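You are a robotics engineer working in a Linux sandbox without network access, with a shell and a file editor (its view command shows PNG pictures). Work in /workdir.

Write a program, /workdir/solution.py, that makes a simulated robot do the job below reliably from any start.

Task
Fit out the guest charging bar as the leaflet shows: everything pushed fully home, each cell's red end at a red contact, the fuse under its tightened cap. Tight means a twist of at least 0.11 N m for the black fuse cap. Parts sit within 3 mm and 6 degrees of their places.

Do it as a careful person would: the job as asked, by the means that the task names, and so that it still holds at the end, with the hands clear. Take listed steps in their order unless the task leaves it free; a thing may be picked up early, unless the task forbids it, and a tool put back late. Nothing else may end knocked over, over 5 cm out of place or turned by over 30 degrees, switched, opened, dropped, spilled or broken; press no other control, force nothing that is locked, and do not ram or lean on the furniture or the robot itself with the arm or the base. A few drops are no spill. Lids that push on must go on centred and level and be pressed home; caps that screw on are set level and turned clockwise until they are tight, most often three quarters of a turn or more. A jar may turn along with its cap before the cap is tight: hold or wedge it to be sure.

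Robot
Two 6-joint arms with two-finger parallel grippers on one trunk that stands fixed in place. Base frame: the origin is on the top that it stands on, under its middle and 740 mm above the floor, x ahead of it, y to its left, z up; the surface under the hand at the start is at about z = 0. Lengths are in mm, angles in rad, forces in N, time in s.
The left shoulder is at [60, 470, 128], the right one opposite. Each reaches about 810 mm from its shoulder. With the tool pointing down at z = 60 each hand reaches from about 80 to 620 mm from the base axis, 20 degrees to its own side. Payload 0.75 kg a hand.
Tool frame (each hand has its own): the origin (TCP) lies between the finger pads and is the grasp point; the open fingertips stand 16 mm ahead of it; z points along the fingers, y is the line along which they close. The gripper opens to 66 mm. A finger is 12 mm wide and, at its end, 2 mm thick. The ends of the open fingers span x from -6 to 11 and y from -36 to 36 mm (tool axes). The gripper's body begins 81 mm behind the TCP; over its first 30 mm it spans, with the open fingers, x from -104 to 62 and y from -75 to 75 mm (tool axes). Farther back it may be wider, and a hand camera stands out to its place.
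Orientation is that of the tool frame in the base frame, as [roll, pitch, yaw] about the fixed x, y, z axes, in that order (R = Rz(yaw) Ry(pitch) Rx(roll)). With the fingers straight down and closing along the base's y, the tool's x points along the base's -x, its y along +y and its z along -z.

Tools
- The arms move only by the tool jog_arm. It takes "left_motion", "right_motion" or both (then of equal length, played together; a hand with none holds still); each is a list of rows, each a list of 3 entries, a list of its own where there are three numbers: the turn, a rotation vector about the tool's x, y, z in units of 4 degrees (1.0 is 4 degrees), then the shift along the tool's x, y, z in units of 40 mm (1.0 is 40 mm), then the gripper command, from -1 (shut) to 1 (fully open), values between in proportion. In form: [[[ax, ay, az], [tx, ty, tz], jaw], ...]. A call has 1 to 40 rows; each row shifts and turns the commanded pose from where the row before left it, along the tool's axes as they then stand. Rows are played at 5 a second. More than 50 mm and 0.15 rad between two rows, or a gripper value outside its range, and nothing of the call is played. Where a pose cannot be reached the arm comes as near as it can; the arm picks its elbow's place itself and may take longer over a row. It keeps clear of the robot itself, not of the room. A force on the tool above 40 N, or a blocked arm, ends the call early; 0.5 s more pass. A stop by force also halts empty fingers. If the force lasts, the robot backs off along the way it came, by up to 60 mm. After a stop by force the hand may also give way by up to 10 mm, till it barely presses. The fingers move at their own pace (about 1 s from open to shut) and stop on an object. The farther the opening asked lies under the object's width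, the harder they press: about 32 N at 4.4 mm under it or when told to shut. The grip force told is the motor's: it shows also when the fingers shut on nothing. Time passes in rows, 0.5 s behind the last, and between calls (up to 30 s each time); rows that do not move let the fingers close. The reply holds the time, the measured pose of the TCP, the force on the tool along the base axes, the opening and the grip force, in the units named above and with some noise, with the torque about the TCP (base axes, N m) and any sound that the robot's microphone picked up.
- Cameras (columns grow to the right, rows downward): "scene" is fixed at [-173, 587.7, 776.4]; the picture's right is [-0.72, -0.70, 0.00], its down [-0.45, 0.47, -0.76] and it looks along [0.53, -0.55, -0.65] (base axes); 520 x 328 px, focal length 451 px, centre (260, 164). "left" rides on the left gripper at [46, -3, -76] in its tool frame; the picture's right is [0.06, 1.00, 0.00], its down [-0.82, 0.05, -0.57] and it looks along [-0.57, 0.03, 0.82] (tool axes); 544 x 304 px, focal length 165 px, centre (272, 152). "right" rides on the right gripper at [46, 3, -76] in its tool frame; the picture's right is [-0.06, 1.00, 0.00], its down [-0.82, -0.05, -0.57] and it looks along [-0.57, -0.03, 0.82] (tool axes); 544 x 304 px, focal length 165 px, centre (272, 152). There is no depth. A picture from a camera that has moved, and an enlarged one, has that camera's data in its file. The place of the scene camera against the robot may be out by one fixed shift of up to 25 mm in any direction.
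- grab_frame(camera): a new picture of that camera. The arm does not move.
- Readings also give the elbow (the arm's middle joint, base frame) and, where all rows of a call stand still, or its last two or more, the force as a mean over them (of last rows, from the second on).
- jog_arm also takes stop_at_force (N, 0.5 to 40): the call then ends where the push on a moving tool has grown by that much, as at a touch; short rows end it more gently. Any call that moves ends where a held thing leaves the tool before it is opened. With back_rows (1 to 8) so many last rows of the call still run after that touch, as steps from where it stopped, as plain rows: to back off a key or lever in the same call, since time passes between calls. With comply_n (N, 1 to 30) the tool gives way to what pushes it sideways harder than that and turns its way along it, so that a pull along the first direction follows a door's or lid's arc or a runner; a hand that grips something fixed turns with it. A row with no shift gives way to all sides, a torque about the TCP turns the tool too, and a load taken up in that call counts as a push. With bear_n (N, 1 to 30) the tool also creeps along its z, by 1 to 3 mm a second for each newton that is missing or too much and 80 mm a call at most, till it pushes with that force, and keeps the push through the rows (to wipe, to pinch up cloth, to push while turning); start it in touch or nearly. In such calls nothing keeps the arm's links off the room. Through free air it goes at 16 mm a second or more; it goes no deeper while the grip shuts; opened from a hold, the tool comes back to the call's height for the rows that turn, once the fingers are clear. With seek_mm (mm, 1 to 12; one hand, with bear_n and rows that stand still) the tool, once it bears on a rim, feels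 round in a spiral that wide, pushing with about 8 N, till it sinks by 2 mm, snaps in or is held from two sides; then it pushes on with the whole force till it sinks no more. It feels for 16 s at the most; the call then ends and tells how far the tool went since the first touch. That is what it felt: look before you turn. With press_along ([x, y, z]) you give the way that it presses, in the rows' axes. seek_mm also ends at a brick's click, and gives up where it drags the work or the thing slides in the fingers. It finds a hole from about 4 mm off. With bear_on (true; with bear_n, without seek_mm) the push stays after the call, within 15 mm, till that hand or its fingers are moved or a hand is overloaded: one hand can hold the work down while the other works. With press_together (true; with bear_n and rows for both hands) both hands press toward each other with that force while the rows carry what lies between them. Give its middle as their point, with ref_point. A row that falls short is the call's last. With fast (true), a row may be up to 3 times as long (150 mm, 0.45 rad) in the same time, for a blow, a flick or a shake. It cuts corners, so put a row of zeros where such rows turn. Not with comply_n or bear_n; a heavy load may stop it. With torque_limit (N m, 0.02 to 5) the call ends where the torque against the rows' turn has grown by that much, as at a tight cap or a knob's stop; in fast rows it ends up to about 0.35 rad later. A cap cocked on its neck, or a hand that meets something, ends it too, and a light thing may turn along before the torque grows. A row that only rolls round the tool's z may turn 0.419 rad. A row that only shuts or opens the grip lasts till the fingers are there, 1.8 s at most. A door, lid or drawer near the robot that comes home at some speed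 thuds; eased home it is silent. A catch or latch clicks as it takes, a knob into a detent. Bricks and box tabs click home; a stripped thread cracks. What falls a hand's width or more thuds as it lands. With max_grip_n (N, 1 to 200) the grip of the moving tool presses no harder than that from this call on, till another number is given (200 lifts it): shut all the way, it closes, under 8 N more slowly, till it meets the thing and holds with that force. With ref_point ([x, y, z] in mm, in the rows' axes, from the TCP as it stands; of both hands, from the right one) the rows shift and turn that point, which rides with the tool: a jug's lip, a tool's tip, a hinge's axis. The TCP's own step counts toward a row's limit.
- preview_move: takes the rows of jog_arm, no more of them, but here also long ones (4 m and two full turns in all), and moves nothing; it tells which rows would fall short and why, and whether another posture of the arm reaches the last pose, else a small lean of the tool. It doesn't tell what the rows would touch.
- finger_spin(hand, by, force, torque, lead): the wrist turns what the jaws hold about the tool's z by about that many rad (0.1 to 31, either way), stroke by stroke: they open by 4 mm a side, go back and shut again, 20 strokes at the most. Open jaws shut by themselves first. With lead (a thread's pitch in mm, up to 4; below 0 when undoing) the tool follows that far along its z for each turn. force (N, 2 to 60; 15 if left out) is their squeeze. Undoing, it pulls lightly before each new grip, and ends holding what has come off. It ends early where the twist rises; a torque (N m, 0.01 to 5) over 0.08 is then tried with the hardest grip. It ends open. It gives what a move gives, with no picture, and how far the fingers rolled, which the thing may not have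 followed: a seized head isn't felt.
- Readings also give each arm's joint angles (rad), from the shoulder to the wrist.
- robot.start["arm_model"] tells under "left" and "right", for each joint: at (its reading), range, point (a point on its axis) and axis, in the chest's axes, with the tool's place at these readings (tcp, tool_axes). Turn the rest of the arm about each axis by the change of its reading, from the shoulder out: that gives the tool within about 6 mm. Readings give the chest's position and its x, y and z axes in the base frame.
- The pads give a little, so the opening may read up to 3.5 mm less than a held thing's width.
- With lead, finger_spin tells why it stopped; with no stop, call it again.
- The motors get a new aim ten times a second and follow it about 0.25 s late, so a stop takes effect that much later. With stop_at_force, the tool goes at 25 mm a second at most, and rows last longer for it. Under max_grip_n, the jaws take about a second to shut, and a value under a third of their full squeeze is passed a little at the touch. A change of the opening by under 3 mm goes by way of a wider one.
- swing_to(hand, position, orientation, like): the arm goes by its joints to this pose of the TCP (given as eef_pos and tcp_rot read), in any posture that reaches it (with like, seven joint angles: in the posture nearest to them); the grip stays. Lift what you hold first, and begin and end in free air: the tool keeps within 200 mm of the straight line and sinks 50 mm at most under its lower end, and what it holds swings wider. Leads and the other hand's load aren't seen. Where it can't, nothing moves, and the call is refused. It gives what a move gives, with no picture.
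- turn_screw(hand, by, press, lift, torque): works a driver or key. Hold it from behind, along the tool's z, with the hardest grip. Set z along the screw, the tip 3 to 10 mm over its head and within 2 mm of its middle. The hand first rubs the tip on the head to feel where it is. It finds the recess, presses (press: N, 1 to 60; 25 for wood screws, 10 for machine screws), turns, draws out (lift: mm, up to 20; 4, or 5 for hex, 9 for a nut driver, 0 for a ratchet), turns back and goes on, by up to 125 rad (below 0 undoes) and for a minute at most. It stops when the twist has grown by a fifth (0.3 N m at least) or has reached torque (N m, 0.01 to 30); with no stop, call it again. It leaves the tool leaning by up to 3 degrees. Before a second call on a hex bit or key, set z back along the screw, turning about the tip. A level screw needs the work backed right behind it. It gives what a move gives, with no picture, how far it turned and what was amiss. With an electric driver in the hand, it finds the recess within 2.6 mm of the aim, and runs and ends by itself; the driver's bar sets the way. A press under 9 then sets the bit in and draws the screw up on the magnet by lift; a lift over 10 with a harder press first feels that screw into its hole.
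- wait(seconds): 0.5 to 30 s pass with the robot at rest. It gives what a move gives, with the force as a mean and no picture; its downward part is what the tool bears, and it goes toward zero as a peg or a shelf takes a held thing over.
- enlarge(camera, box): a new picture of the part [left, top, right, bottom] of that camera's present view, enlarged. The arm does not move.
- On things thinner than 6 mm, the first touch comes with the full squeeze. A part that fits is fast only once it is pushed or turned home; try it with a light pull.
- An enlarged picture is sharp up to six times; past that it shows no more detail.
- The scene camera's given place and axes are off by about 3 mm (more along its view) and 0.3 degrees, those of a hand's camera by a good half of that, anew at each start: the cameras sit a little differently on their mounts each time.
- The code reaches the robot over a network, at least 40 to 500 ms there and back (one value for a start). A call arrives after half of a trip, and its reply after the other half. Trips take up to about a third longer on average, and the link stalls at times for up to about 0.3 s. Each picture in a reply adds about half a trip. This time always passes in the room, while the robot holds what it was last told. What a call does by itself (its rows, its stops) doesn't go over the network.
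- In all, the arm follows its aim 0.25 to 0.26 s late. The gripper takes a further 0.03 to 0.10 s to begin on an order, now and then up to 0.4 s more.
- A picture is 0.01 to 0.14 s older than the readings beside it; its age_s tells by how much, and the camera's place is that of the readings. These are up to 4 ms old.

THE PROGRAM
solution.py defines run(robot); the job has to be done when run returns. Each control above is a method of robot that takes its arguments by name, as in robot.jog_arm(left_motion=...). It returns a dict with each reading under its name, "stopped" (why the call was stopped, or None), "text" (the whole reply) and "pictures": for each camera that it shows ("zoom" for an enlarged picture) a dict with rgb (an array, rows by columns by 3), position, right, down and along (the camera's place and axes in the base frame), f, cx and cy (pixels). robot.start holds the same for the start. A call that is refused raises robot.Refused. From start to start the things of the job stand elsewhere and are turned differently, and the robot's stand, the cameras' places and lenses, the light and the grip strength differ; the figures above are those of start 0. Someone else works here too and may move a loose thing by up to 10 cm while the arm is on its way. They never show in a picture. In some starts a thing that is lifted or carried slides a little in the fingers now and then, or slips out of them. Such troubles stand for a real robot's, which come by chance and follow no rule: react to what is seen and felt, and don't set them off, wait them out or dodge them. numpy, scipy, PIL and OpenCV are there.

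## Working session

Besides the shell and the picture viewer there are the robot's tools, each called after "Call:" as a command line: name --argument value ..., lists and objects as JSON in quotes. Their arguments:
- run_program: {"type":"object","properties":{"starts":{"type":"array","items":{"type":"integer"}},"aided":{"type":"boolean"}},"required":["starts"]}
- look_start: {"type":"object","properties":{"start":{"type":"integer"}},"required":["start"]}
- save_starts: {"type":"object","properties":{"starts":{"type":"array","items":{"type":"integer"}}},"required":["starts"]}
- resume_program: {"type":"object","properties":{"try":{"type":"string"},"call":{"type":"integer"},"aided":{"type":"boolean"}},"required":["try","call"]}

Start 0 reads:
clock: 0.0
left_eef_pos: [395.9, 469.7, 224.8]
left_tcp_rot: [3.14, -0.009, 3.137]
left_force: [-0.2, -0.8, 0.3]
left_ft_torque: [-0.01, -0.04, -0.01]
left_gripper_width: 66.0
left_grip_force: 0.0
left_joint angles: [0.002, -0.072, 0.0, 1.667, -0.002, 1.559, -0.003]
left_elbow: [98.0, 469.9, 432.0]
right_eef_pos: [362.4, -359.1, 229.3]
right_tcp_rot: [-3.136, -0.007, -3.14]
right_force: [-0.2, -0.3, 0.2]
right_ft_torque: [-0.01, -0.04, 0.03]
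right_gripper_width: 66.0
right_grip_force: 0.0
right_joint angles: [0.353, -0.117, 0.0, 1.702, -0.002, 1.567, 0.349]
right_elbow: [81.9, -462.0, 433.0]
chest position: [0.1, 0.0, 127.9]
chest axes: [[1.0, 0.0, 0.0], [0.0, 1.0, 0.0], [0.0, 0.0, 1.0]]
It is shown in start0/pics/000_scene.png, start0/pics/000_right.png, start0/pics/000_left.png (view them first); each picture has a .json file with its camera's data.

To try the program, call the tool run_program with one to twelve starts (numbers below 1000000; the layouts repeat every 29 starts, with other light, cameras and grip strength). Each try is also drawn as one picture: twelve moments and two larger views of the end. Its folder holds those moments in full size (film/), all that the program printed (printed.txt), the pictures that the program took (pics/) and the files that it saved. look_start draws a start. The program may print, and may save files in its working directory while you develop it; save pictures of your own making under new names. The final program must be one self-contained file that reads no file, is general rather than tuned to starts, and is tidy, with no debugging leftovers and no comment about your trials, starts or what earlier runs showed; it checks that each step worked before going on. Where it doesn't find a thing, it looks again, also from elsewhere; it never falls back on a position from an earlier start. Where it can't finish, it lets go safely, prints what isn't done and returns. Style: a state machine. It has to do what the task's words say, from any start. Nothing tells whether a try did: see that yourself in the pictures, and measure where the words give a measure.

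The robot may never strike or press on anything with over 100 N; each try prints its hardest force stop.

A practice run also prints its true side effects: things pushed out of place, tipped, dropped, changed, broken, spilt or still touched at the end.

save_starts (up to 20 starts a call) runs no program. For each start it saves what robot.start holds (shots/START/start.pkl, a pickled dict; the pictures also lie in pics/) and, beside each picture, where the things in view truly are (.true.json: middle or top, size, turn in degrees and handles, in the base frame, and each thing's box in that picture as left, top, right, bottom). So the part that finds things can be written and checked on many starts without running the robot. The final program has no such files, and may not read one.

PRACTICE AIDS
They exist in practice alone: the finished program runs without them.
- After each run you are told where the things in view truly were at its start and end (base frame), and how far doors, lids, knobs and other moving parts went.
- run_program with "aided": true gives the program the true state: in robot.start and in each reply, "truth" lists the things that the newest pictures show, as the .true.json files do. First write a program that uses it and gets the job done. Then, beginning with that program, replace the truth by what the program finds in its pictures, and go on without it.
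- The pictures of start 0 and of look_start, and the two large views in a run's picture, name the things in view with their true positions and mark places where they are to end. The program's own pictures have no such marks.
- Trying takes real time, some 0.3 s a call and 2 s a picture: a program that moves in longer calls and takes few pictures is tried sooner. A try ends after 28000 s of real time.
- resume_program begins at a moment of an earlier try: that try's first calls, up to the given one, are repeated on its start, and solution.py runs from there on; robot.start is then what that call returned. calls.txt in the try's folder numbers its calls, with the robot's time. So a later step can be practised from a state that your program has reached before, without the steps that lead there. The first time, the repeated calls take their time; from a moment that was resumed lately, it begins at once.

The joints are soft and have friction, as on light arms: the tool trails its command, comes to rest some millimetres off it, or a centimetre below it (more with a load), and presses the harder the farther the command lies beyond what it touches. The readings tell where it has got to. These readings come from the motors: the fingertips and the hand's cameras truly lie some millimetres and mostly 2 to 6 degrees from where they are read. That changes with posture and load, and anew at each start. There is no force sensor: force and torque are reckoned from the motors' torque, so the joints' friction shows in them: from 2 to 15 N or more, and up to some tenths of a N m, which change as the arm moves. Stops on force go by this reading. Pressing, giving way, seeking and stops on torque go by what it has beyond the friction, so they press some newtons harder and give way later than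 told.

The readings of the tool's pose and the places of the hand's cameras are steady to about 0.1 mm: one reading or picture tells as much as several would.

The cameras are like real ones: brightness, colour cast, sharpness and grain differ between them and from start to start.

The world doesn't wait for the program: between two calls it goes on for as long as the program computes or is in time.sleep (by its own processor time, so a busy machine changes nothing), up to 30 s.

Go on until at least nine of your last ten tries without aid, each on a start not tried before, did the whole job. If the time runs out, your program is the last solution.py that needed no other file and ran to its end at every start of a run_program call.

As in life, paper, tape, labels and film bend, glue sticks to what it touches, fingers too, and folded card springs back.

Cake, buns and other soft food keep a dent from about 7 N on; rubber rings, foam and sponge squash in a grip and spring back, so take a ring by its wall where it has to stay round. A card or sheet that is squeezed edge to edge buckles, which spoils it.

```bash
cd /workdir; ls -laR . | head -50; cat start0/pics/*.json; nproc; free -g; python3 -c "import cv2, scipy, numpy; print(cv2.__version__, scipy.__version__, numpy.__version__)"; pip list 2>/dev/null
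```

```text
.:
total 16
drwxr-xr-x  4 agent agent 4096 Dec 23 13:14 .
drwxr-xr-x 22 root  root  4096 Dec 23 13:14 ..
drwxr-xr-x  2 agent agent 4096 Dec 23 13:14 pics
drwxr-xr-x  3 agent agent 4096 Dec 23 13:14 start0

./pics:
total 8
drwxr-xr-x 2 agent agent 4096 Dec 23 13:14 .
drwxr-xr-x 4 agent agent 4096 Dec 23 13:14 ..

./start0:
total 12
drwxr-xr-x 3 agent agent 4096 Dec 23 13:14 .
drwxr-xr-x 4 agent agent 4096 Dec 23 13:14 ..
drwxr-xr-x 2 agent agent 4096 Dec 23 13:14 pics

./start0/pics:
total 764
drwxr-xr-x 2 agent agent   4096 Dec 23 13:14 .
drwxr-xr-x 3 agent agent   4096 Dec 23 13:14 ..
-rw-r--r-- 1 agent agent    195 Jan  1  1970 000_left.json
-rw-r--r-- 1 agent agent 223426 Jan  1  1970 000_left.png
-rw-r--r-- 1 agent agent    198 Jan  1  1970 000_right.json
-rw-r--r-- 1 agent agent 230228 Jan  1  1970 000_right.png
-rw-r--r-- 1 agent agent    197 Jan  1  1970 000_scene.json
-rw-r--r-- 1 agent agent 300948 Jan  1  1970 000_scene.png
{"position": [349.6, 467.6, 301.4], "right": [-0.0541, 0.9985, 0.0035], "down": [0.8224, 0.0426, 0.5673], "along": [0.5663, 0.0336, -0.8235], "f": 165.0, "cx": 272.0, "cy": 152.0, "age_s": 0.022}{"position": [315.7, -355.7, 306.2], "right": [0.0583, 0.9983, -0.0042], "down": [0.8212, -0.0456, 0.5689], "along": [0.5677, -0.0366, -0.8224], "f": 165.0, "cx": 272.0, "cy": 152.0, "age_s": 0.033}{"position": [-173.0, 587.7, 776.4], "right": [-0.7182, -0.6958, 0.0], "down": [-0.4528, 0.4674, -0.7592], "along": [0.5283, -0.5453, -0.6508], "f": 450.6, "cx": 260.0, "cy": 164.0, "age_s": 0.098}2
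               total        used        free      shared  buff/cache   available
Mem:               3           0           3           0           0           3
Swap:              0           0           0
4.12.0 1.16.1 2.3.5
```

View /workdir/start0/pics/000_scene.png

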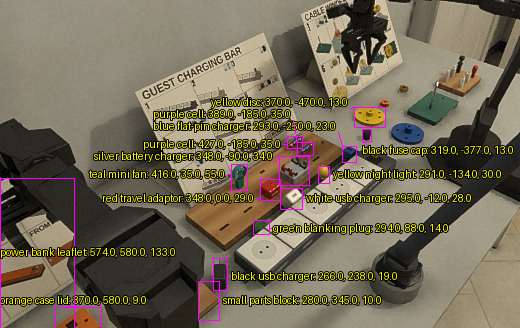

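View /workdir/start0/pics/000_right.png

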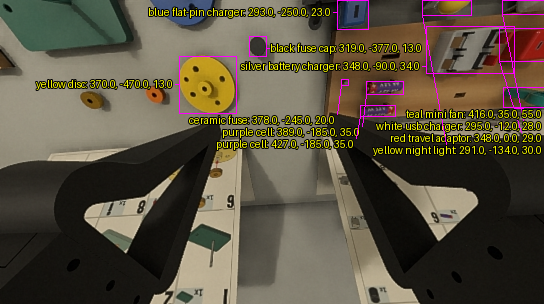

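View /workdir/start0/pics/000_left.png

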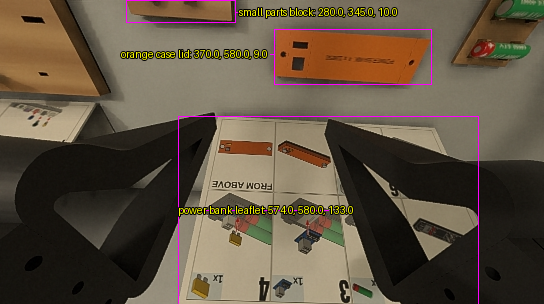

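Call:
save_starts --starts '[0,1,2,3,4,5,6,7,8,9,10,11,12,13,14,15,16,17,18,19]'

```text
shots/0: start.pkl, pics/000_scene.true.json, pics/000_right.true.json, pics/000_left.true.json
shots/1: start.pkl, pics/000_scene.true.json, pics/000_right.true.json, pics/000_left.true.json
shots/2: start.pkl, pics/000_scene.true.json, pics/000_right.true.json, pics/000_left.true.json
shots/3: start.pkl, pics/000_scene.true.json, pics/000_right.true.json, pics/000_left.true.json
shots/4: start.pkl, pics/000_scene.true.json, pics/000_right.true.json, pics/000_left.true.json
shots/5: start.pkl, pics/000_scene.true.json, pics/000_right.true.json, pics/000_left.true.json
shots/6: start.pkl, pics/000_scene.true.json, pics/000_right.true.json, pics/000_left.true.json
shots/7: start.pkl, pics/000_scene.true.json, pics/000_right.true.json, pics/000_left.true.json
shots/8: start.pkl, pics/000_scene.true.json, pics/000_right.true.json, pics/000_left.true.json
shots/9: start.pkl, pics/000_scene.true.json, pics/000_right.true.json, pics/000_left.true.json
shots/10: start.pkl, pics/000_scene.true.json, pics/000_right.true.json, pics/000_left.true.json
shots/11: start.pkl, pics/000_scene.true.json, pics/000_right.true.json, pics/000_left.true.json
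shots/12: start.pkl, pics/000_scene.true.json, pics/000_right.true.json, pics/000_left.true.json
shots/13: start.pkl, pics/000_scene.true.json, pics/000_right.true.json, pics/000_left.true.json
shots/14: start.pkl, pics/000_scene.true.json, pics/000_right.true.json, pics/000_left.true.json
shots/15: start.pkl, pics/000_scene.true.json, pics/000_right.true.json, pics/000_left.true.json
shots/16: start.pkl, pics/000_scene.true.json, pics/000_right.true.json, pics/000_left.true.json
shots/17: start.pkl, pics/000_scene.true.json, pics/000_right.true.json, pics/000_left.true.json
shots/18: start.pkl, pics/000_scene.true.json, pics/000_right.true.json, pics/000_left.true.json
shots/19: start.pkl, pics/000_scene.true.json, pics/000_right.true.json, pics/000_left.true.json
```

Call:
look_start --start 1

```text
clock: 0.0
left_eef_pos: [275.8, 92.0, 283.7]
left_tcp_rot: [3.133, -0.005, 3.14]
left_force: [0.1, 0.7, 0.7]
left_ft_torque: [0.03, 0.0, 0.02]
left_gripper_width: 66.1
left_grip_force: 0.1
left_joint angles: [1.052, 0.321, 0.0, 0.948, 0.0, 1.885, 1.051]
left_elbow: [135.1, 339.1, 393.8]
right_eef_pos: [329.3, -130.5, 227.5]
right_tcp_rot: [-3.133, -0.007, -3.14]
right_force: [-1.0, 0.7, -0.6]
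right_ft_torque: [0.0, -0.01, 0.02]
right_gripper_width: 66.1
right_grip_force: 0.0
right_joint angles: [0.901, 0.269, 0.0, 1.216, 0.0, 1.669, 0.899]
right_elbow: [144.9, -363.0, 401.9]
chest position: [0.0, 0.1, 128.0]
chest axes: [[1.0, 0.0, 0.0], [0.0, 1.0, 0.0], [0.0, 0.0, 1.0]]
pictures: runs/002_start1/pics/000_scene.png, runs/002_start1/pics/000_right.png, runs/002_start1/pics/000_left.png
```

```bash
cd /workdir; cat shots/0/pics/000_scene.true.json; echo; cat shots/0/pics/000_right.true.json; python3 -c "
import pickle
d=pickle.load(open('shots/0/start.pkl','rb'))
for k,v in d.items():
    if k!='pictures': print(k,':',v)
print({k:(v if k!='rgb' else v.shape) for k,v in d['pictures']['scene'].items()})
"
```

```text
{"time_s": 0.0, "things": [{"name": "ceramic fuse", "centre": [378.0, -245.0, 20.0], "size": [6.0, 6.0, 32.0], "yaw": 90.0, "tilt": 0, "foot_top_z": [4.0, 36.0]}, {"name": "white usb charger", "centre": [295.0, -12.0, 28.0], "size": [38.0, 26.0, 59.0], "yaw": 90.0, "tilt": 28, "foot_top_z": [-4.0, 60.0], "box": [280, 188, 302, 209]}, {"name": "black usb charger", "centre": [266.0, 238.0, 19.0], "size": [38.0, 26.0, 59.0], "yaw": 64.0, "tilt": 90, "foot_top_z": [0.0, 38.0], "box": [213, 258, 227, 290]}, {"name": "red travel adaptor", "centre": [348.0, 0.0, 29.0], "size": [38.0, 36.0, 47.0], "yaw": 90.0, "tilt": 0, "foot_top_z": [5.0, 52.0], "box": [260, 179, 280, 200]}, {"name": "silver battery charger", "centre": [348.0, -90.0, 34.0], "size": [62.0, 50.0, 57.0], "yaw": 90.0, "tilt": 0, "foot_top_z": [5.0, 62.0], "box": [279, 156, 309, 185]}, {"name": "green blanking plug", "centre": [294.0, 88.0, 14.0], "size": [36.0, 36.0, 38.0], "yaw": -89.0, "tilt": 49, "foot_top_z": [-13.0, 40.0], "box": [253, 220, 269, 234]}, {"name": "yellow night light", "centre":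 [291.0, -134.0, 30.0], "size": [28.0, 28.0, 59.0], "yaw": -39.0, "tilt": 0, "foot_top_z": [0.0, 59.0], "box": [318, 166, 329, 183]}, {"name": "teal mini fan", "centre": [416.0, 35.0, 55.0], "size": [42.0, 12.0, 79.0], "yaw": 90.0, "tilt": 0, "foot_top_z": [15.0, 94.0], "box": [231, 164, 247, 190]}, {"name": "blue flat-pin charger", "centre": [293.0, -250.0, 23.0], "size": [28.0, 28.0, 46.0], "yaw": -178.0, "tilt": 0, "foot_top_z": [0.0, 46.0], "box": [342, 146, 356, 162]}, {"name": "purple cell", "centre": [389.0, -185.0, 35.0], "size": [50.0, 14.0, 15.0], "yaw": -90.0, "tilt": 4, "foot_top_z": [28.0, 43.0], "box": [297, 142, 313, 155]}, {"name": "purple cell", "centre": [427.0, -185.0, 35.0], "size": [50.0, 14.0, 15.0], "yaw": 90.0, "tilt": 4, "foot_top_z": [28.0, 43.0], "box": [287, 136, 302, 148]}, {"name": "black fuse cap", "centre": [319.0, -377.0, 13.0], "size": [24.0, 24.0, 26.0], "yaw": -1.0, "tilt": 0, "foot_top_z": [0.0, 26.0], "box": [362, 129, 371, 141]}, {"name": "orange case lid", "centre": [370.0, 580.0, 9.0], "size": [218.0, 60.0, 17.0], "yaw": -90.0, "tilt": 0, "foot_top_z": [0.0, 17.0], "box": [54, 307, 101, 328]}, {"name": "power bank leaflet", "centre": [574.0, 580.0, 133.0], "size": [420.0, 193.0, 265.0], "yaw": -90.0, "tilt": 0, "foot_top_z": [0.0, 265.0], "box": [0, 178, 74, 328]}, {"name": "yellow disc", "centre": [370.0, -470.0, 13.0], "size": [92.0, 92.0, 25.0], "yaw": -70.0, "tilt": 0, "foot_top_z": [0.0, 25.0], "box": [354, 107, 385, 127]}, {"name": "small parts block", "centre": [280.0, 345.0, 10.0], "size": [132.0, 110.0, 20.0], "yaw": -90.0, "tilt": 0, "foot_top_z": [0.0, 20.0], "box": [198, 281, 219, 320]}]}
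{"time_s": 0.0, "things": [{"name": "ceramic fuse", "centre": [378.0, -245.0, 20.0], "size": [6.0, 6.0, 32.0], "yaw": 90.0, "tilt": 0, "foot_top_z": [4.0, 36.0], "box": [341, 79, 348, 85]}, {"name": "white usb charger", "centre": [295.0, -12.0, 28.0], "size": [38.0, 26.0, 59.0], "yaw": 90.0, "tilt": 28, "foot_top_z": [-4.0, 60.0], "box": [502, 0, 544, 14]}, {"name": "black usb charger", "centre": [266.0, 238.0, 19.0], "size": [38.0, 26.0, 59.0], "yaw": 64.0, "tilt": 90, "foot_top_z": [0.0, 38.0]}, {"name": "red travel adaptor", "centre": [348.0, 0.0, 29.0], "size": [38.0, 36.0, 47.0], "yaw": 90.0, "tilt": 0, "foot_top_z": [5.0, 52.0], "box": [499, 28, 544, 61]}, {"name": "silver battery charger", "centre": [348.0, -90.0, 34.0], "size": [62.0, 50.0, 57.0], "yaw": 90.0, "tilt": 0, "foot_top_z": [5.0, 62.0], "box": [426, 26, 514, 73]}, {"name": "green blanking plug", "centre": [294.0, 88.0, 14.0], "size": [36.0, 36.0, 38.0], "yaw": -89.0, "tilt": 49, "foot_top_z": [-13.0, 40.0]}, {"name": "yellow night light", "centre": [291.0, -134.0, 30.0], "size": [28.0, 28.0, 59.0], "yaw": -39.0, "tilt": 0, "foot_top_z": [0.0, 59.0], "box": [422, 0, 471, 15]}, {"name": "teal mini fan", "centre": [416.0, 35.0, 55.0], "size": [42.0, 12.0, 79.0], "yaw": 90.0, "tilt": 0, "foot_top_z": [15.0, 94.0], "box": [503, 87, 544, 107]}, {"name": "blue flat-pin charger", "centre": [293.0, -250.0, 23.0], "size": [28.0, 28.0, 46.0], "yaw": -178.0, "tilt": 0, "foot_top_z": [0.0, 46.0], "box": [337, 0, 368, 29]}, {"name": "purple cell", "centre": [389.0, -185.0, 35.0], "size": [50.0, 14.0, 15.0], "yaw": -90.0, "tilt": 4, "foot_top_z": [28.0, 43.0], "box": [366, 81, 403, 94]}, {"name": "purple cell", "centre": [427.0, -185.0, 35.0], "size": [50.0, 14.0, 15.0], "yaw": 90.0, "tilt": 4, "foot_top_z": [28.0, 43.0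], "box": [360, 105, 395, 116]}, {"name": "black fuse cap", "centre": [319.0, -377.0, 13.0], "size": [24.0, 24.0, 26.0], "yaw": -1.0, "tilt": 0, "foot_top_z": [0.0, 26.0], "box": [249, 36, 266, 56]}, {"name": "orange case lid", "centre": [370.0, 580.0, 9.0], "size": [218.0, 60.0, 17.0], "yaw": -90.0, "tilt": 0, "foot_top_z": [0.0, 17.0]}, {"name": "power bank leaflet", "centre": [574.0, 580.0, 133.0], "size": [420.0, 193.0, 265.0], "yaw": -90.0, "tilt": 0, "foot_top_z": [0.0, 265.0]}, {"name": "yellow disc", "centre": [370.0, -470.0, 13.0], "size": [92.0, 92.0, 25.0], "yaw": -70.0, "tilt": 0, "foot_top_z": [0.0, 25.0], "box": [179, 56, 236, 113]}, {"name": "small parts block", "centre": [280.0, 345.0, 10.0], "size": [132.0, 110.0, 20.0], "yaw": -90.0, "tilt": 0, "foot_top_z": [0.0, 20.0]}]}stopped : None
text : clock: 0.0
left_eef_pos: [395.9, 469.7, 224.8]
left_tcp_rot: [3.14, -0.009, 3.137]
left_force: [-0.2, -0.8, 0.3]
left_ft_torque: [-0.01, -0.04, -0.01]
left_gripper_width: 66.0
left_grip_force: 0.0
left_joint angles: [0.002, -0.072, 0.0, 1.667, -0.002, 1.559, -0.003]
left_elbow: [98.0, 469.9, 432.0]
right_eef_pos: [362.4, -359.1, 229.3]
right_tcp_rot: [-3.136, -0.007, -3.14]
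right_force: [-0.2, -0.3, 0.2]
right_ft_torque: [-0.01, -0.04, 0.03]
right_gripper_width: 66.0
right_grip_force: 0.0
right_joint angles: [0.353, -0.117, 0.0, 1.702, -0.002, 1.567, 0.349]
right_elbow: [81.9, -462.0, 433.0]
chest position: [0.1, 0.0, 127.9]
chest axes: [[1.0, 0.0, 0.0], [0.0, 1.0, 0.0], [0.0, 0.0, 1.0]]
clock : 0.0
left_eef_pos : [395.9, 469.7, 224.8]
left_tcp_rot : [3.14, -0.009, 3.137]
left_force : [-0.2, -0.8, 0.3]
left_ft_torque : [-0.01, -0.04, -0.01]
left_gripper_width : 66.0
left_grip_force : 0.0
left_joint angles : [0.002, -0.072, 0.0, 1.667, -0.002, 1.559, -0.003]
left_elbow : [98.0, 469.9, 432.0]
right_eef_pos : [362.4, -359.1, 229.3]
right_tcp_rot : [-3.136, -0.007, -3.14]
right_force : [-0.2, -0.3, 0.2]
right_ft_torque : [-0.01, -0.04, 0.03]
right_gripper_width : 66.0
right_grip_force : 0.0
right_joint angles : [0.353, -0.117, 0.0, 1.702, -0.002, 1.567, 0.349]
right_elbow : [81.9, -462.0, 433.0]
chest position : [0.1, 0.0, 127.9]
chest axes : [[1.0, 0.0, 0.0], [0.0, 1.0, 0.0], [0.0, 0.0, 1.0]]
arm_model : {'left': {'at': [0.00227, -0.07208, 0.0, 1.66609, -0.00209, 1.55788, -0.00349], 'range': [[-3.05433, 3.05433], [-1.81514, 1.22173], [0.0, 0.0], [0.03491, 3.10669], [-3.05433, 3.05433], [-1.8326, 2.19911], [-3.05433, 3.05433]], 'point': [[60.0, 470.0, -48.0], [60.0, 470.0, 0.0], [60.0, 470.0, 0.0], [97.8, 469.9, 303.5], [297.7, 469.5, 298.9], [397.7, 469.2, 296.6], [396.7, 469.5, 191.9]], 'axis': [[0.0, 0.0, -1.0], [0.0022, 1.0, 0.0], [0.0, 0.0, 0.0], [0.0022, 1.0, 0.0], [-0.9997, 0.0022, 0.0232], [0.0023, 1.0, 0.0021], [0.0102, -0.0021, 0.9999]], 'slides': [False, False, False, False, False, False, False], 'tcp': [395.8, 469.7, 96.9], 'tool_axes': [[-0.9999, 0.005, 0.0094], [0.005, 1.0, 0.0021], [-0.0094, 0.0021, -1.0]]}, 'right': {'at': [0.35273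, -0.11764, 0.0, 1.7017, -0.00122, 1.56713, 0.34994], 'range': [[-3.05433, 3.05433], [-1.81514, 1.22173], [0.0, 0.0], [0.03491, 3.10669], [-3.05433, 3.05433], [-1.8326, 2.19911], [-3.05433, 3.05433]], 'point': [[60.0, -470.0, -48.0], [60.0, -470.0, 0.0], [60.0, -470.0, 0.0], [82.5, -461.7, 304.9], [270.1, -392.6, 302.3], [364.0, -358.1, 301.0], [363.1, -358.5, 196.2]], 'axis': [[0.0, 0.0, 1.0], [-0.3455, 0.9384, 0.0], [0.0, 0.0, 0.0], [-0.3455, 0.9384, 0.0], [0.9383, 0.3455, -0.0133], [-0.3456, 0.9384, -0.0012], [-0.0086, -0.0044, -1.0]], 'slides': [False, False, False, False, False, False, False], 'tcp': [362.3, -359.0, 101.2], 'tool_axes': [[-1.0, -0.0021, 0.0078], [-0.0021, 1.0, -0.0044], [-0.0078, -0.0044, -1.0]]}}
{'position': array([-173. ,  587.7,  776.4]), 'right': array([-0.7182, -0.6958,  0.    ]), 'down': array([-0.4528,  0.4674, -0.7592]), 'along': array([ 0.5283, -0.5453, -0.6508]), 'f': 450.6, 'cx': 260.0, 'cy': 164.0, 'age_s': 0.098, 'rgb': (328, 520, 3)}
```

View /workdir/runs/002_start1/pics/000_scene.png

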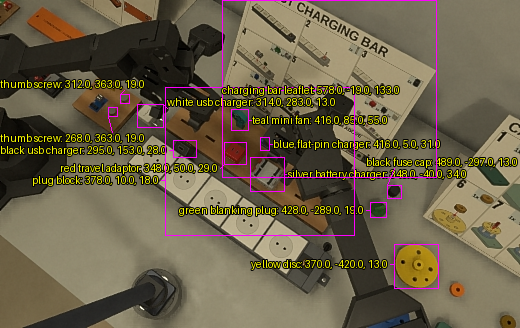

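Call:
save_starts --starts '[20,21,22,23,24,25,26,27,28]'

```text
shots/20: start.pkl, pics/000_scene.true.json, pics/000_right.true.json, pics/000_left.true.json
shots/21: start.pkl, pics/000_scene.true.json, pics/000_right.true.json, pics/000_left.true.json
shots/22: start.pkl, pics/000_scene.true.json, pics/000_right.true.json, pics/000_left.true.json
shots/23: start.pkl, pics/000_scene.true.json, pics/000_right.true.json, pics/000_left.true.json
shots/24: start.pkl, pics/000_scene.true.json, pics/000_right.true.json, pics/000_left.true.json
shots/25: start.pkl, pics/000_scene.true.json, pics/000_right.true.json, pics/000_left.true.json
shots/26: start.pkl, pics/000_scene.true.json, pics/000_right.true.json, pics/000_left.true.json
shots/27: start.pkl, pics/000_scene.true.json, pics/000_right.true.json, pics/000_left.true.json
shots/28: start.pkl, pics/000_scene.true.json, pics/000_right.true.json, pics/000_left.true.json
```

```bash
cd /workdir; cat > tab.py <<'E'
import json,pickle,collections
T=collections.defaultdict(list)
for s in range(29):
    d=pickle.load(open(f'shots/{s}/start.pkl','rb'))
    p=d['pictures']['scene']
    print(s,p['position'],p['along'],p['f'],p['rgb'].shape,d['left_eef_pos'],d['right_eef_pos'],d['chest position'],d['pictures']['left']['f'],d['pictures']['right']['f'])
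    th=json.load(open(f'shots/{s}/pics/000_scene.true.json'))['things']
    for t in th: T[t['name']].append((s,t))
for k,v in T.items():
    print('==',k)
    for s,t in v: print('  ',s,*[f"{kk}={vv}" for kk,vv in t.items() if kk not in('name','box')])
E
python3 tab.py > tab.txt; head -29 tab.txt; grep == tab.txt
cat > solution.py <<'E'
def run(robot):
    for b in ([225,0,440,135],[225,0,335,70],[300,20,440,110],[225,50,335,120],[300,90,440,180],[130,80,350,290],[150,160,240,220],[220,100,320,200],[260,220,350,290]):
        r=robot.enlarge(camera='scene',box=b)
        print(r['text'],{k:(v if k!='rgb' else v.shape) for k,v in r['pictures']['zoom'].items()})
E
```

```text
0 [-173.   587.7  776.4] [ 0.5283 -0.5453 -0.6508] 450.6 (328, 520, 3) [395.9, 469.7, 224.8] [362.4, -359.1, 229.3] [0.1, 0.0, 127.9] 165.0 165.0
1 [  46.6 -233.2  995.4] [ 0.2972  0.2098 -0.9315] 450.6 (328, 520, 3) [275.8, 92.0, 283.7] [329.3, -130.5, 227.5] [0.0, 0.1, 128.0] 165.0 165.0
2 [ 35.3 485.7 815.8] [ 0.2893 -0.6058 -0.7411] 450.6 (328, 520, 3) [344.2, 86.2, 226.7] [299.1, -190.6, 298.0] [0.1, -0.1, 128.0] 165.0 165.0
3 [-147.  -335.2  836.2] [ 0.4289  0.4242 -0.7975] 450.6 (328, 520, 3) [346.4, 234.9, 250.8] [337.3, -108.6, 227.1] [-0.0, -0.1, 128.0] 165.0 165.0
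4 [-169.8  539.8  590.8] [ 0.5188 -0.6626 -0.5402] 450.6 (328, 520, 3) [350.7, 49.7, 225.5] [340.0, -243.4, 228.7] [-0.2, -0.0, 127.9] 165.0 165.0
5 [ -56.2 1006.5  779. ] [ 0.2924 -0.768  -0.5698] 450.6 (328, 520, 3) [336.2, 112.8, 227.6] [317.7, -155.2, 228.6] [-0.1, -0.2, 128.0] 165.0 165.0
6 [135.5 135.8 985.2] [ 0.2246 -0.1185 -0.9672] 444.7 (328, 520, 3) [319.1, 153.9, 257.3] [328.9, -131.4, 226.9] [-0.1, -0.1, 128.0] 165.0 165.0
7 [  -72.3 -1232.6   430.5] [ 0.4136  0.8816 -0.2276] 450.6 (328, 520, 3) [290.0, 5.9, 225.7] [326.4, -336.8, 298.4] [-0.0, 0.0, 128.0] 165.0 165.0
8 [-178.4  271.2  834.3] [ 0.4982 -0.4095 -0.7643] 450.6 (328, 520, 3) [351.8, 44.6, 226.0] [296.6, -294.9, 353.7] [0.1, -0.1, 128.0] 165.0 165.0
9 [  70.  -818.   597.1] [ 0.2341  0.81   -0.5376] 450.6 (328, 520, 3) [352.2, 41.7, 225.3] [418.9, -367.1, 247.8] [0.1, -0.0, 127.7] 165.0 165.0
10 [-152.   456.9  651.9] [ 0.57   -0.5554 -0.6055] 450.6 (328, 520, 3) [348.1, 66.7, 225.8] [309.6, -171.6, 268.1] [0.0, 0.1, 128.1] 165.0 165.0
11 [-124.2  472.   762.6] [ 0.4352 -0.5352 -0.724 ] 441.0 (328, 520, 3) [321.2, 150.4, 254.0] [313.5, -164.3, 227.8] [-0.2, 0.1, 127.8] 165.0 165.0
12 [-511.7  965.1 1107.4] [ 0.4799 -0.6113 -0.6293] 450.6 (328, 520, 3) [339.3, 102.0, 226.4] [363.9, -206.6, 228.3] [0.1, 0.3, 128.0] 165.0 165.0
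13 [   5.3 -513.9  882.2] [ 0.3999  0.4579 -0.794 ] 450.6 (328, 520, 3) [344.8, 82.1, 226.4] [374.9, -267.4, 227.8] [0.0, 0.1, 128.2] 165.0 165.0
14 [-164.2 -440.   824.7] [ 0.4788  0.4414 -0.7589] 450.6 (328, 520, 3) [276.1, 90.0, 277.4] [331.4, -255.6, 265.5] [0.0, 0.1, 127.9] 165.0 165.0
15 [ -77.3 -457.9  778.8] [ 0.4644  0.5251 -0.7132] 399.1 (328, 520, 3) [320.8, 150.2, 228.4] [344.4, -83.8, 226.3] [-0.1, 0.1, 128.0] 165.0 165.0
16 [-163.6 -451.5  701.5] [ 0.5342  0.4906 -0.6884] 450.6 (328, 520, 3) [288.4, 34.7, 265.3] [367.2, -201.3, 228.3] [-0.0, -0.0, 127.9] 165.0 165.0
17 [-453.4  746.3 1329.6] [ 0.4966 -0.4436 -0.7461] 450.6 (328, 520, 3) [317.5, 158.1, 277.1] [329.4, -130.1, 227.0] [-0.0, -0.0, 127.9] 165.0 165.0
18 [ -56.8  504.2 1165. ] [ 0.304  -0.4684 -0.8296] 450.6 (328, 520, 3) [353.5, 34.5, 223.0] [358.9, -216.1, 228.5] [-0.1, -0.1, 128.1] 165.0 165.0
19 [132.4  30.7 991.5] [ 0.2175 -0.0755 -0.9731] 430.2 (328, 520, 3) [352.4, 34.2, 225.9] [327.2, -260.8, 294.1] [-0.0, -0.1, 128.0] 165.0 165.0
20 [ 102.6  103.7 1000.1] [ 0.2115  0.0212 -0.9772] 439.4 (328, 520, 3) [346.2, 235.0, 228.2] [281.8, -67.3, 260.9] [-0.2, 0.2, 127.9] 165.0 165.0
21 [ 59.9 132.4 990.9] [ 0.284  -0.077  -0.9557] 428.4 (328, 520, 3) [317.2, 157.7, 227.5] [349.5, -58.8, 247.0] [-0.3, -0.1, 128.1] 165.0 165.0
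22 [135.5 -89.9 980.9] [ 0.2026  0.2266 -0.9527] 402.3 (328, 520, 3) [313.2, 166.3, 282.2] [341.2, -95.1, 226.4] [0.2, 0.2, 128.0] 165.0 165.0
23 [-245.5  552.7 1064.6] [ 0.4378 -0.4789 -0.7609] 450.6 (328, 520, 3) [289.5, 22.5, 225.4] [269.8, -229.3, 319.1] [-0.1, 0.1, 127.9] 165.0 165.0
24 [-243.4  548.7 1103.5] [ 0.4389 -0.4544 -0.7752] 450.6 (328, 520, 3) [348.7, 63.7, 226.3] [319.0, -271.2, 251.1] [0.0, -0.0, 127.8] 165.0 165.0
25 [155.6 663.7 683.9] [ 0.1513 -0.7195 -0.6778] 450.6 (328, 520, 3) [338.3, 107.2, 270.1] [334.3, -117.3, 251.4] [0.0, -0.1, 127.9] 165.0 165.0
26 [-211.9 -466.2  581.8] [ 0.6461  0.5737 -0.5033] 450.6 (328, 520, 3) [276.7, 87.9, 278.5] [336.4, -111.3, 227.6] [0.1, 0.2, 127.8] 165.0 165.0
27 [102.1 810.9 641.6] [ 0.204  -0.7656 -0.6101] 450.6 (328, 520, 3) [312.1, 169.2, 264.6] [346.0, -76.6, 225.9] [0.1, 0.0, 128.0] 165.0 165.0
28 [-361.9  721.5  769.1] [ 0.5581 -0.6499 -0.5159] 450.6 (328, 520, 3) [350.1, 57.7, 225.1] [349.7, -230.1, 257.7] [-0.1, 0.1, 128.0] 165.0 165.0
== ceramic fuse
== white usb charger
== black usb charger
== red travel adaptor
== silver battery charger
== green blanking plug
== yellow night light
== teal mini fan
== blue flat-pin charger
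== purple cell
== black fuse cap
== orange case lid
== power bank leaflet
== yellow disc
== small parts block
== plug block
== charging bar leaflet
== thumb screw
== blue disc
== circuit board
== orange bearing ring
== yellow fuse
```

```bash
cd /workdir; cat > mont.py <<'E'
import sys
from PIL import Image
def mont(files,out,cols=3,scale=1.0):
    ims=[Image.open(f).convert('RGB') for f in files]
    ims=[i.resize((int(i.width*scale),int(i.height*scale)),Image.LANCZOS) for i in ims]
    w=max(i.width for i in ims);h=max(i.height for i in ims)
    M=Image.new('RGB',(w*cols,h*((len(ims)+cols-1)//cols)))
    for k,i in enumerate(ims): M.paste(i,((k%cols)*w,(k//cols)*h))
    M.save(out)
if __name__=='__main__':
    mont(sys.argv[4:],sys.argv[1],int(sys.argv[2]),float(sys.argv[3]))
E
python3 mont.py /tmp/m.jpg 3 1 $(for s in 2 3 4 5 6 7 8 9 10; do echo shots/$s/pics/000_scene.png; done)
```

```text
(no output)
```

View /tmp/m.jpg

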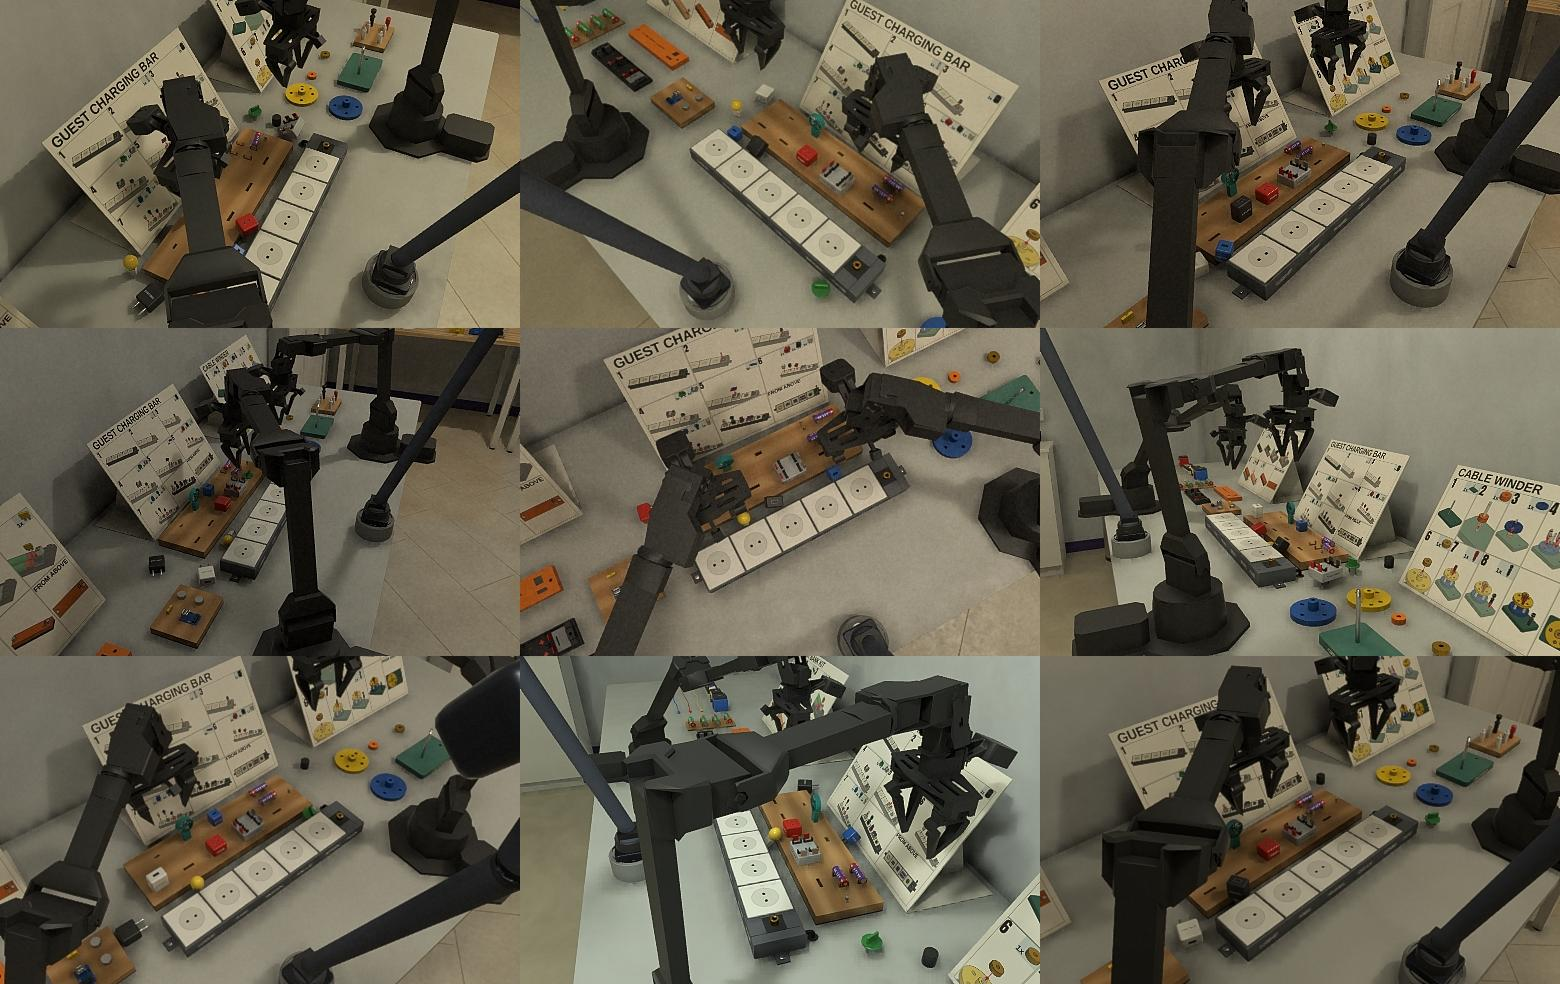

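```bash
cd /workdir; cat > solution.py <<'E'
def run(robot):
    r=robot.jog_arm(left_motion=[[[0,0,0],[0,1,-0.1],1]]*9,right_motion=[[[0,0,0],[0,-1,-0.2],1]]*9)
    print(r['text'])
    r=robot.grab_frame(camera='scene')
    for b in ([220,0,440,180],[225,0,325,63],[290,25,390,88],[340,45,440,108],[220,45,320,108],[280,70,380,133],[330,90,430,153],[220,80,320,143],[300,120,400,183],[130,80,350,290],[150,160,240,220],[220,100,320,200],[260,220,350,290]):
        r=robot.enlarge(camera='scene',box=b)
        print(r['text'],{k:(v if k!='rgb' else v.shape) for k,v in r['pictures']['zoom'].items()})
E
```

```text
(no output)
```

Call:
run_program --starts '[1]' --aided true

```text
start 1: the program ran to its end; ended at 5 s after 15 calls; force stops 0; side effects: none; picture: runs/004_start1/film.png
truly, at the start (base frame, mm): white usb charger middle [314.0, 283.0, 13.0], turned 179.0 degrees; black usb charger middle [295.0, 153.0, 28.0], turned -90.0 degrees; red travel adaptor middle [348.0, 50.0, 29.0], turned 90.0 degrees; silver battery charger middle [348.0, -40.0, 34.0], turned 90.0 degrees; green blanking plug middle [428.0, -289.0, 19.0], turned -39.0 degrees; yellow night light middle [416.0, 165.0, 45.0], turned 90.0 degrees; teal mini fan middle [416.0, 85.0, 55.0], turned 90.0 degrees; blue flat-pin charger middle [416.0, 5.0, 31.0], turned 90.0 degrees; purple cell middle [389.0, -135.0, 35.0], turned -90.0 degrees; purple cell middle [429.0, -152.0, 35.0], turned -90.0 degrees; black fuse cap middle [489.0, -297.0, 13.0], turned 14.0 degrees; plug block middle [378.0, 10.0, 18.0], turned -90.0 degrees; charging bar leaflet middle [578.0, -19.0, 133.0], turned -89.0 degrees; yellow disc middle [370.0, -420.0, 13.0], turned -70.0 degrees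; thumb screw middle [268.0, 363.0, 19.0], turned 90.0 degrees; thumb screw middle [312.0, 363.0, 19.0], turned 90.0 degrees
truly, at the end (base frame, mm): white usb charger middle [314.0, 283.0, 13.0], turned 179.0 degrees; black usb charger middle [295.0, 153.0, 28.0], turned -90.0 degrees; red travel adaptor middle [348.0, 50.0, 29.0], turned 90.0 degrees; silver battery charger middle [348.0, -40.0, 34.0], turned 90.0 degrees; green blanking plug middle [428.0, -289.0, 19.0], turned -39.0 degrees; yellow night light middle [416.0, 165.0, 45.0], turned 90.0 degrees; teal mini fan middle [416.0, 85.0, 55.0], turned 90.0 degrees; blue flat-pin charger middle [416.0, 5.0, 31.0], turned 90.0 degrees; purple cell middle [389.0, -135.0, 35.0], turned -90.0 degrees; purple cell middle [429.0, -152.0, 35.0], turned -90.0 degrees; black fuse cap middle [489.0, -297.0, 13.0], turned 14.0 degrees; orange bearing ring middle [375.0, -515.0, 6.0], turned 90.0 degrees; circuit board middle [266.0, 409.0, 24.0], turned -90.0 degrees; yellow fuse middle [316.0, 409.0, 23.0], turned -90.0 degrees; yellow disc middle [370.0, -420.0, 13.0], turned -70.0 degrees; thumb screw middle [268.0, 363.0, 19.0], turned 90.0 degrees
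': 2343.0, 'cx': 208.0, 'cy': 619.0, 'age_s': 0.044, 'rgb': (328, 520, 3)}
5.20 times; it has an f, cx and cy of its own {'position': array([  46.6, -233.2,  995.4]), 'right': array([ 0.5767, -0.8169,  0.    ]), 'down': array([-0.761 , -0.5372, -0.3638]), 'along': array([ 0.2972,  0.2098, -0.9315]), 'f': 2343.0, 'cx': -104.0, 'cy': 489.0, 'age_s': 0.051, 'rgb': (328, 520, 3)}
5.20 times; it has an f, cx and cy of its own {'position': array([  46.6, -233.2,  995.4]), 'right': array([ 0.5767, -0.8169,  0.    ]), 'down': array([-0.761 , -0.5372, -0.3638]), 'along': array([ 0.2972,  0.2098, -0.9315]), 'f': 2343.0, 'cx': -364.0, 'cy': 385.0, 'age_s': 0.044, 'rgb': (328, 520, 3)}
5.20 times; it has an f, cx and cy of its own {'position': array([  46.6, -233.2,  995.4]), 'right': array([ 0.5767, -0.8169,  0.    ]), 'down': array([-0.761 , -0.5372, -0.3638]), 'along': array([ 0.2972,  0.2098, -0.9315]), 'f': 2343.0, 'cx': 208.0, 'cy': 437.0, 'age_s': 0.037, 'rgb': (328, 520, 3)}
5.20 times; it has an f, cx and cy of its own {'position': array([  46.6, -233.2,  995.4]), 'right': array([ 0.5767, -0.8169,  0.    ]), 'down': array([-0.761 , -0.5372, -0.3638]), 'along': array([ 0.2972,  0.2098, -0.9315]), 'f': 2343.0, 'cx': -208.0, 'cy': 229.0, 'age_s': 0.041, 'rgb': (328, 520, 3)}
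1.56 times; it has an f, cx and cy of its own {'position': array([  46.6, -233.2,  995.4]), 'right': array([ 0.5767, -0.8169,  0.    ]), 'down': array([-0.761 , -0.5372, -0.3638]), 'along': array([ 0.2972,  0.2098, -0.9315]), 'f': 703.8, 'cx': 291.2, 'cy': 131.2, 'age_s': 0.031, 'rgb': (328, 520, 3)}
5.47 times; it has an f, cx and cy of its own {'position': array([  46.6, -233.2,  995.4]), 'right': array([ 0.5767, -0.8169,  0.    ]), 'down': array([-0.761 , -0.5372, -0.3638]), 'along': array([ 0.2972,  0.2098, -0.9315]), 'f': 2463.2, 'cx': 615.3, 'cy': 21.9, 'age_s': 0.024, 'rgb': (328, 520, 3)}
3.28 times; it has an f, cx and cy of its own {'position': array([  46.6, -233.2,  995.4]), 'right': array([ 0.5767, -0.8169,  0.    ]), 'down': array([-0.761 , -0.5372, -0.3638]), 'along': array([ 0.2972,  0.2098, -0.9315]), 'f': 1477.9, 'cx': 227.2, 'cy': 209.9, 'age_s': 0.027, 'rgb': (328, 520, 3)}
4.69 times; it has an f, cx and cy of its own {'position': array([  46.6, -233.2,  995.4]), 'right': array([ 0.5767, -0.8169,  0.    ]), 'down': array([-0.761 , -0.5372, -0.3638]), 'along': array([ 0.2972,  0.2098, -0.9315]), 'f': 2111.3, 'cx': 49.1, 'cy': -262.4, 'age_s': 0.044, 'rgb': (328, 520, 3)}
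```

```bash
cd /workdir; ls runs/004_start1 runs/004_start1/*/; python3 mont.py /tmp/m.jpg 3 1 $(ls runs/004_start1/pics/*zoom*.png | head -9)
```

```text
runs/004_start1:
calls.txt
film
film.png
pics
printed.txt
solution.py

runs/004_start1/film/:
00_0s.png
01_0s.png
02_0s.png
03_3s.png
04_3s.png
05_3s.png
06_3s.png
07_3s.png
08_3s.png
09_5s.png
10_5s.png
11_5s.png

runs/004_start1/pics/:
000_left.json
000_left.png
000_right.json
000_right.png
000_scene.json
000_scene.png
002_scene.json
002_scene.png
003_zoom.json
003_zoom.png
004_zoom.json
004_zoom.png
005_zoom.json
005_zoom.png
006_zoom.json
006_zoom.png
007_zoom.json
007_zoom.png
008_zoom.json
008_zoom.png
009_zoom.json
009_zoom.png
010_zoom.json
010_zoom.png
011_zoom.json
011_zoom.png
012_zoom.json
012_zoom.png
013_zoom.json
013_zoom.png
014_zoom.json
014_zoom.png
015_zoom.json
015_zoom.png
```

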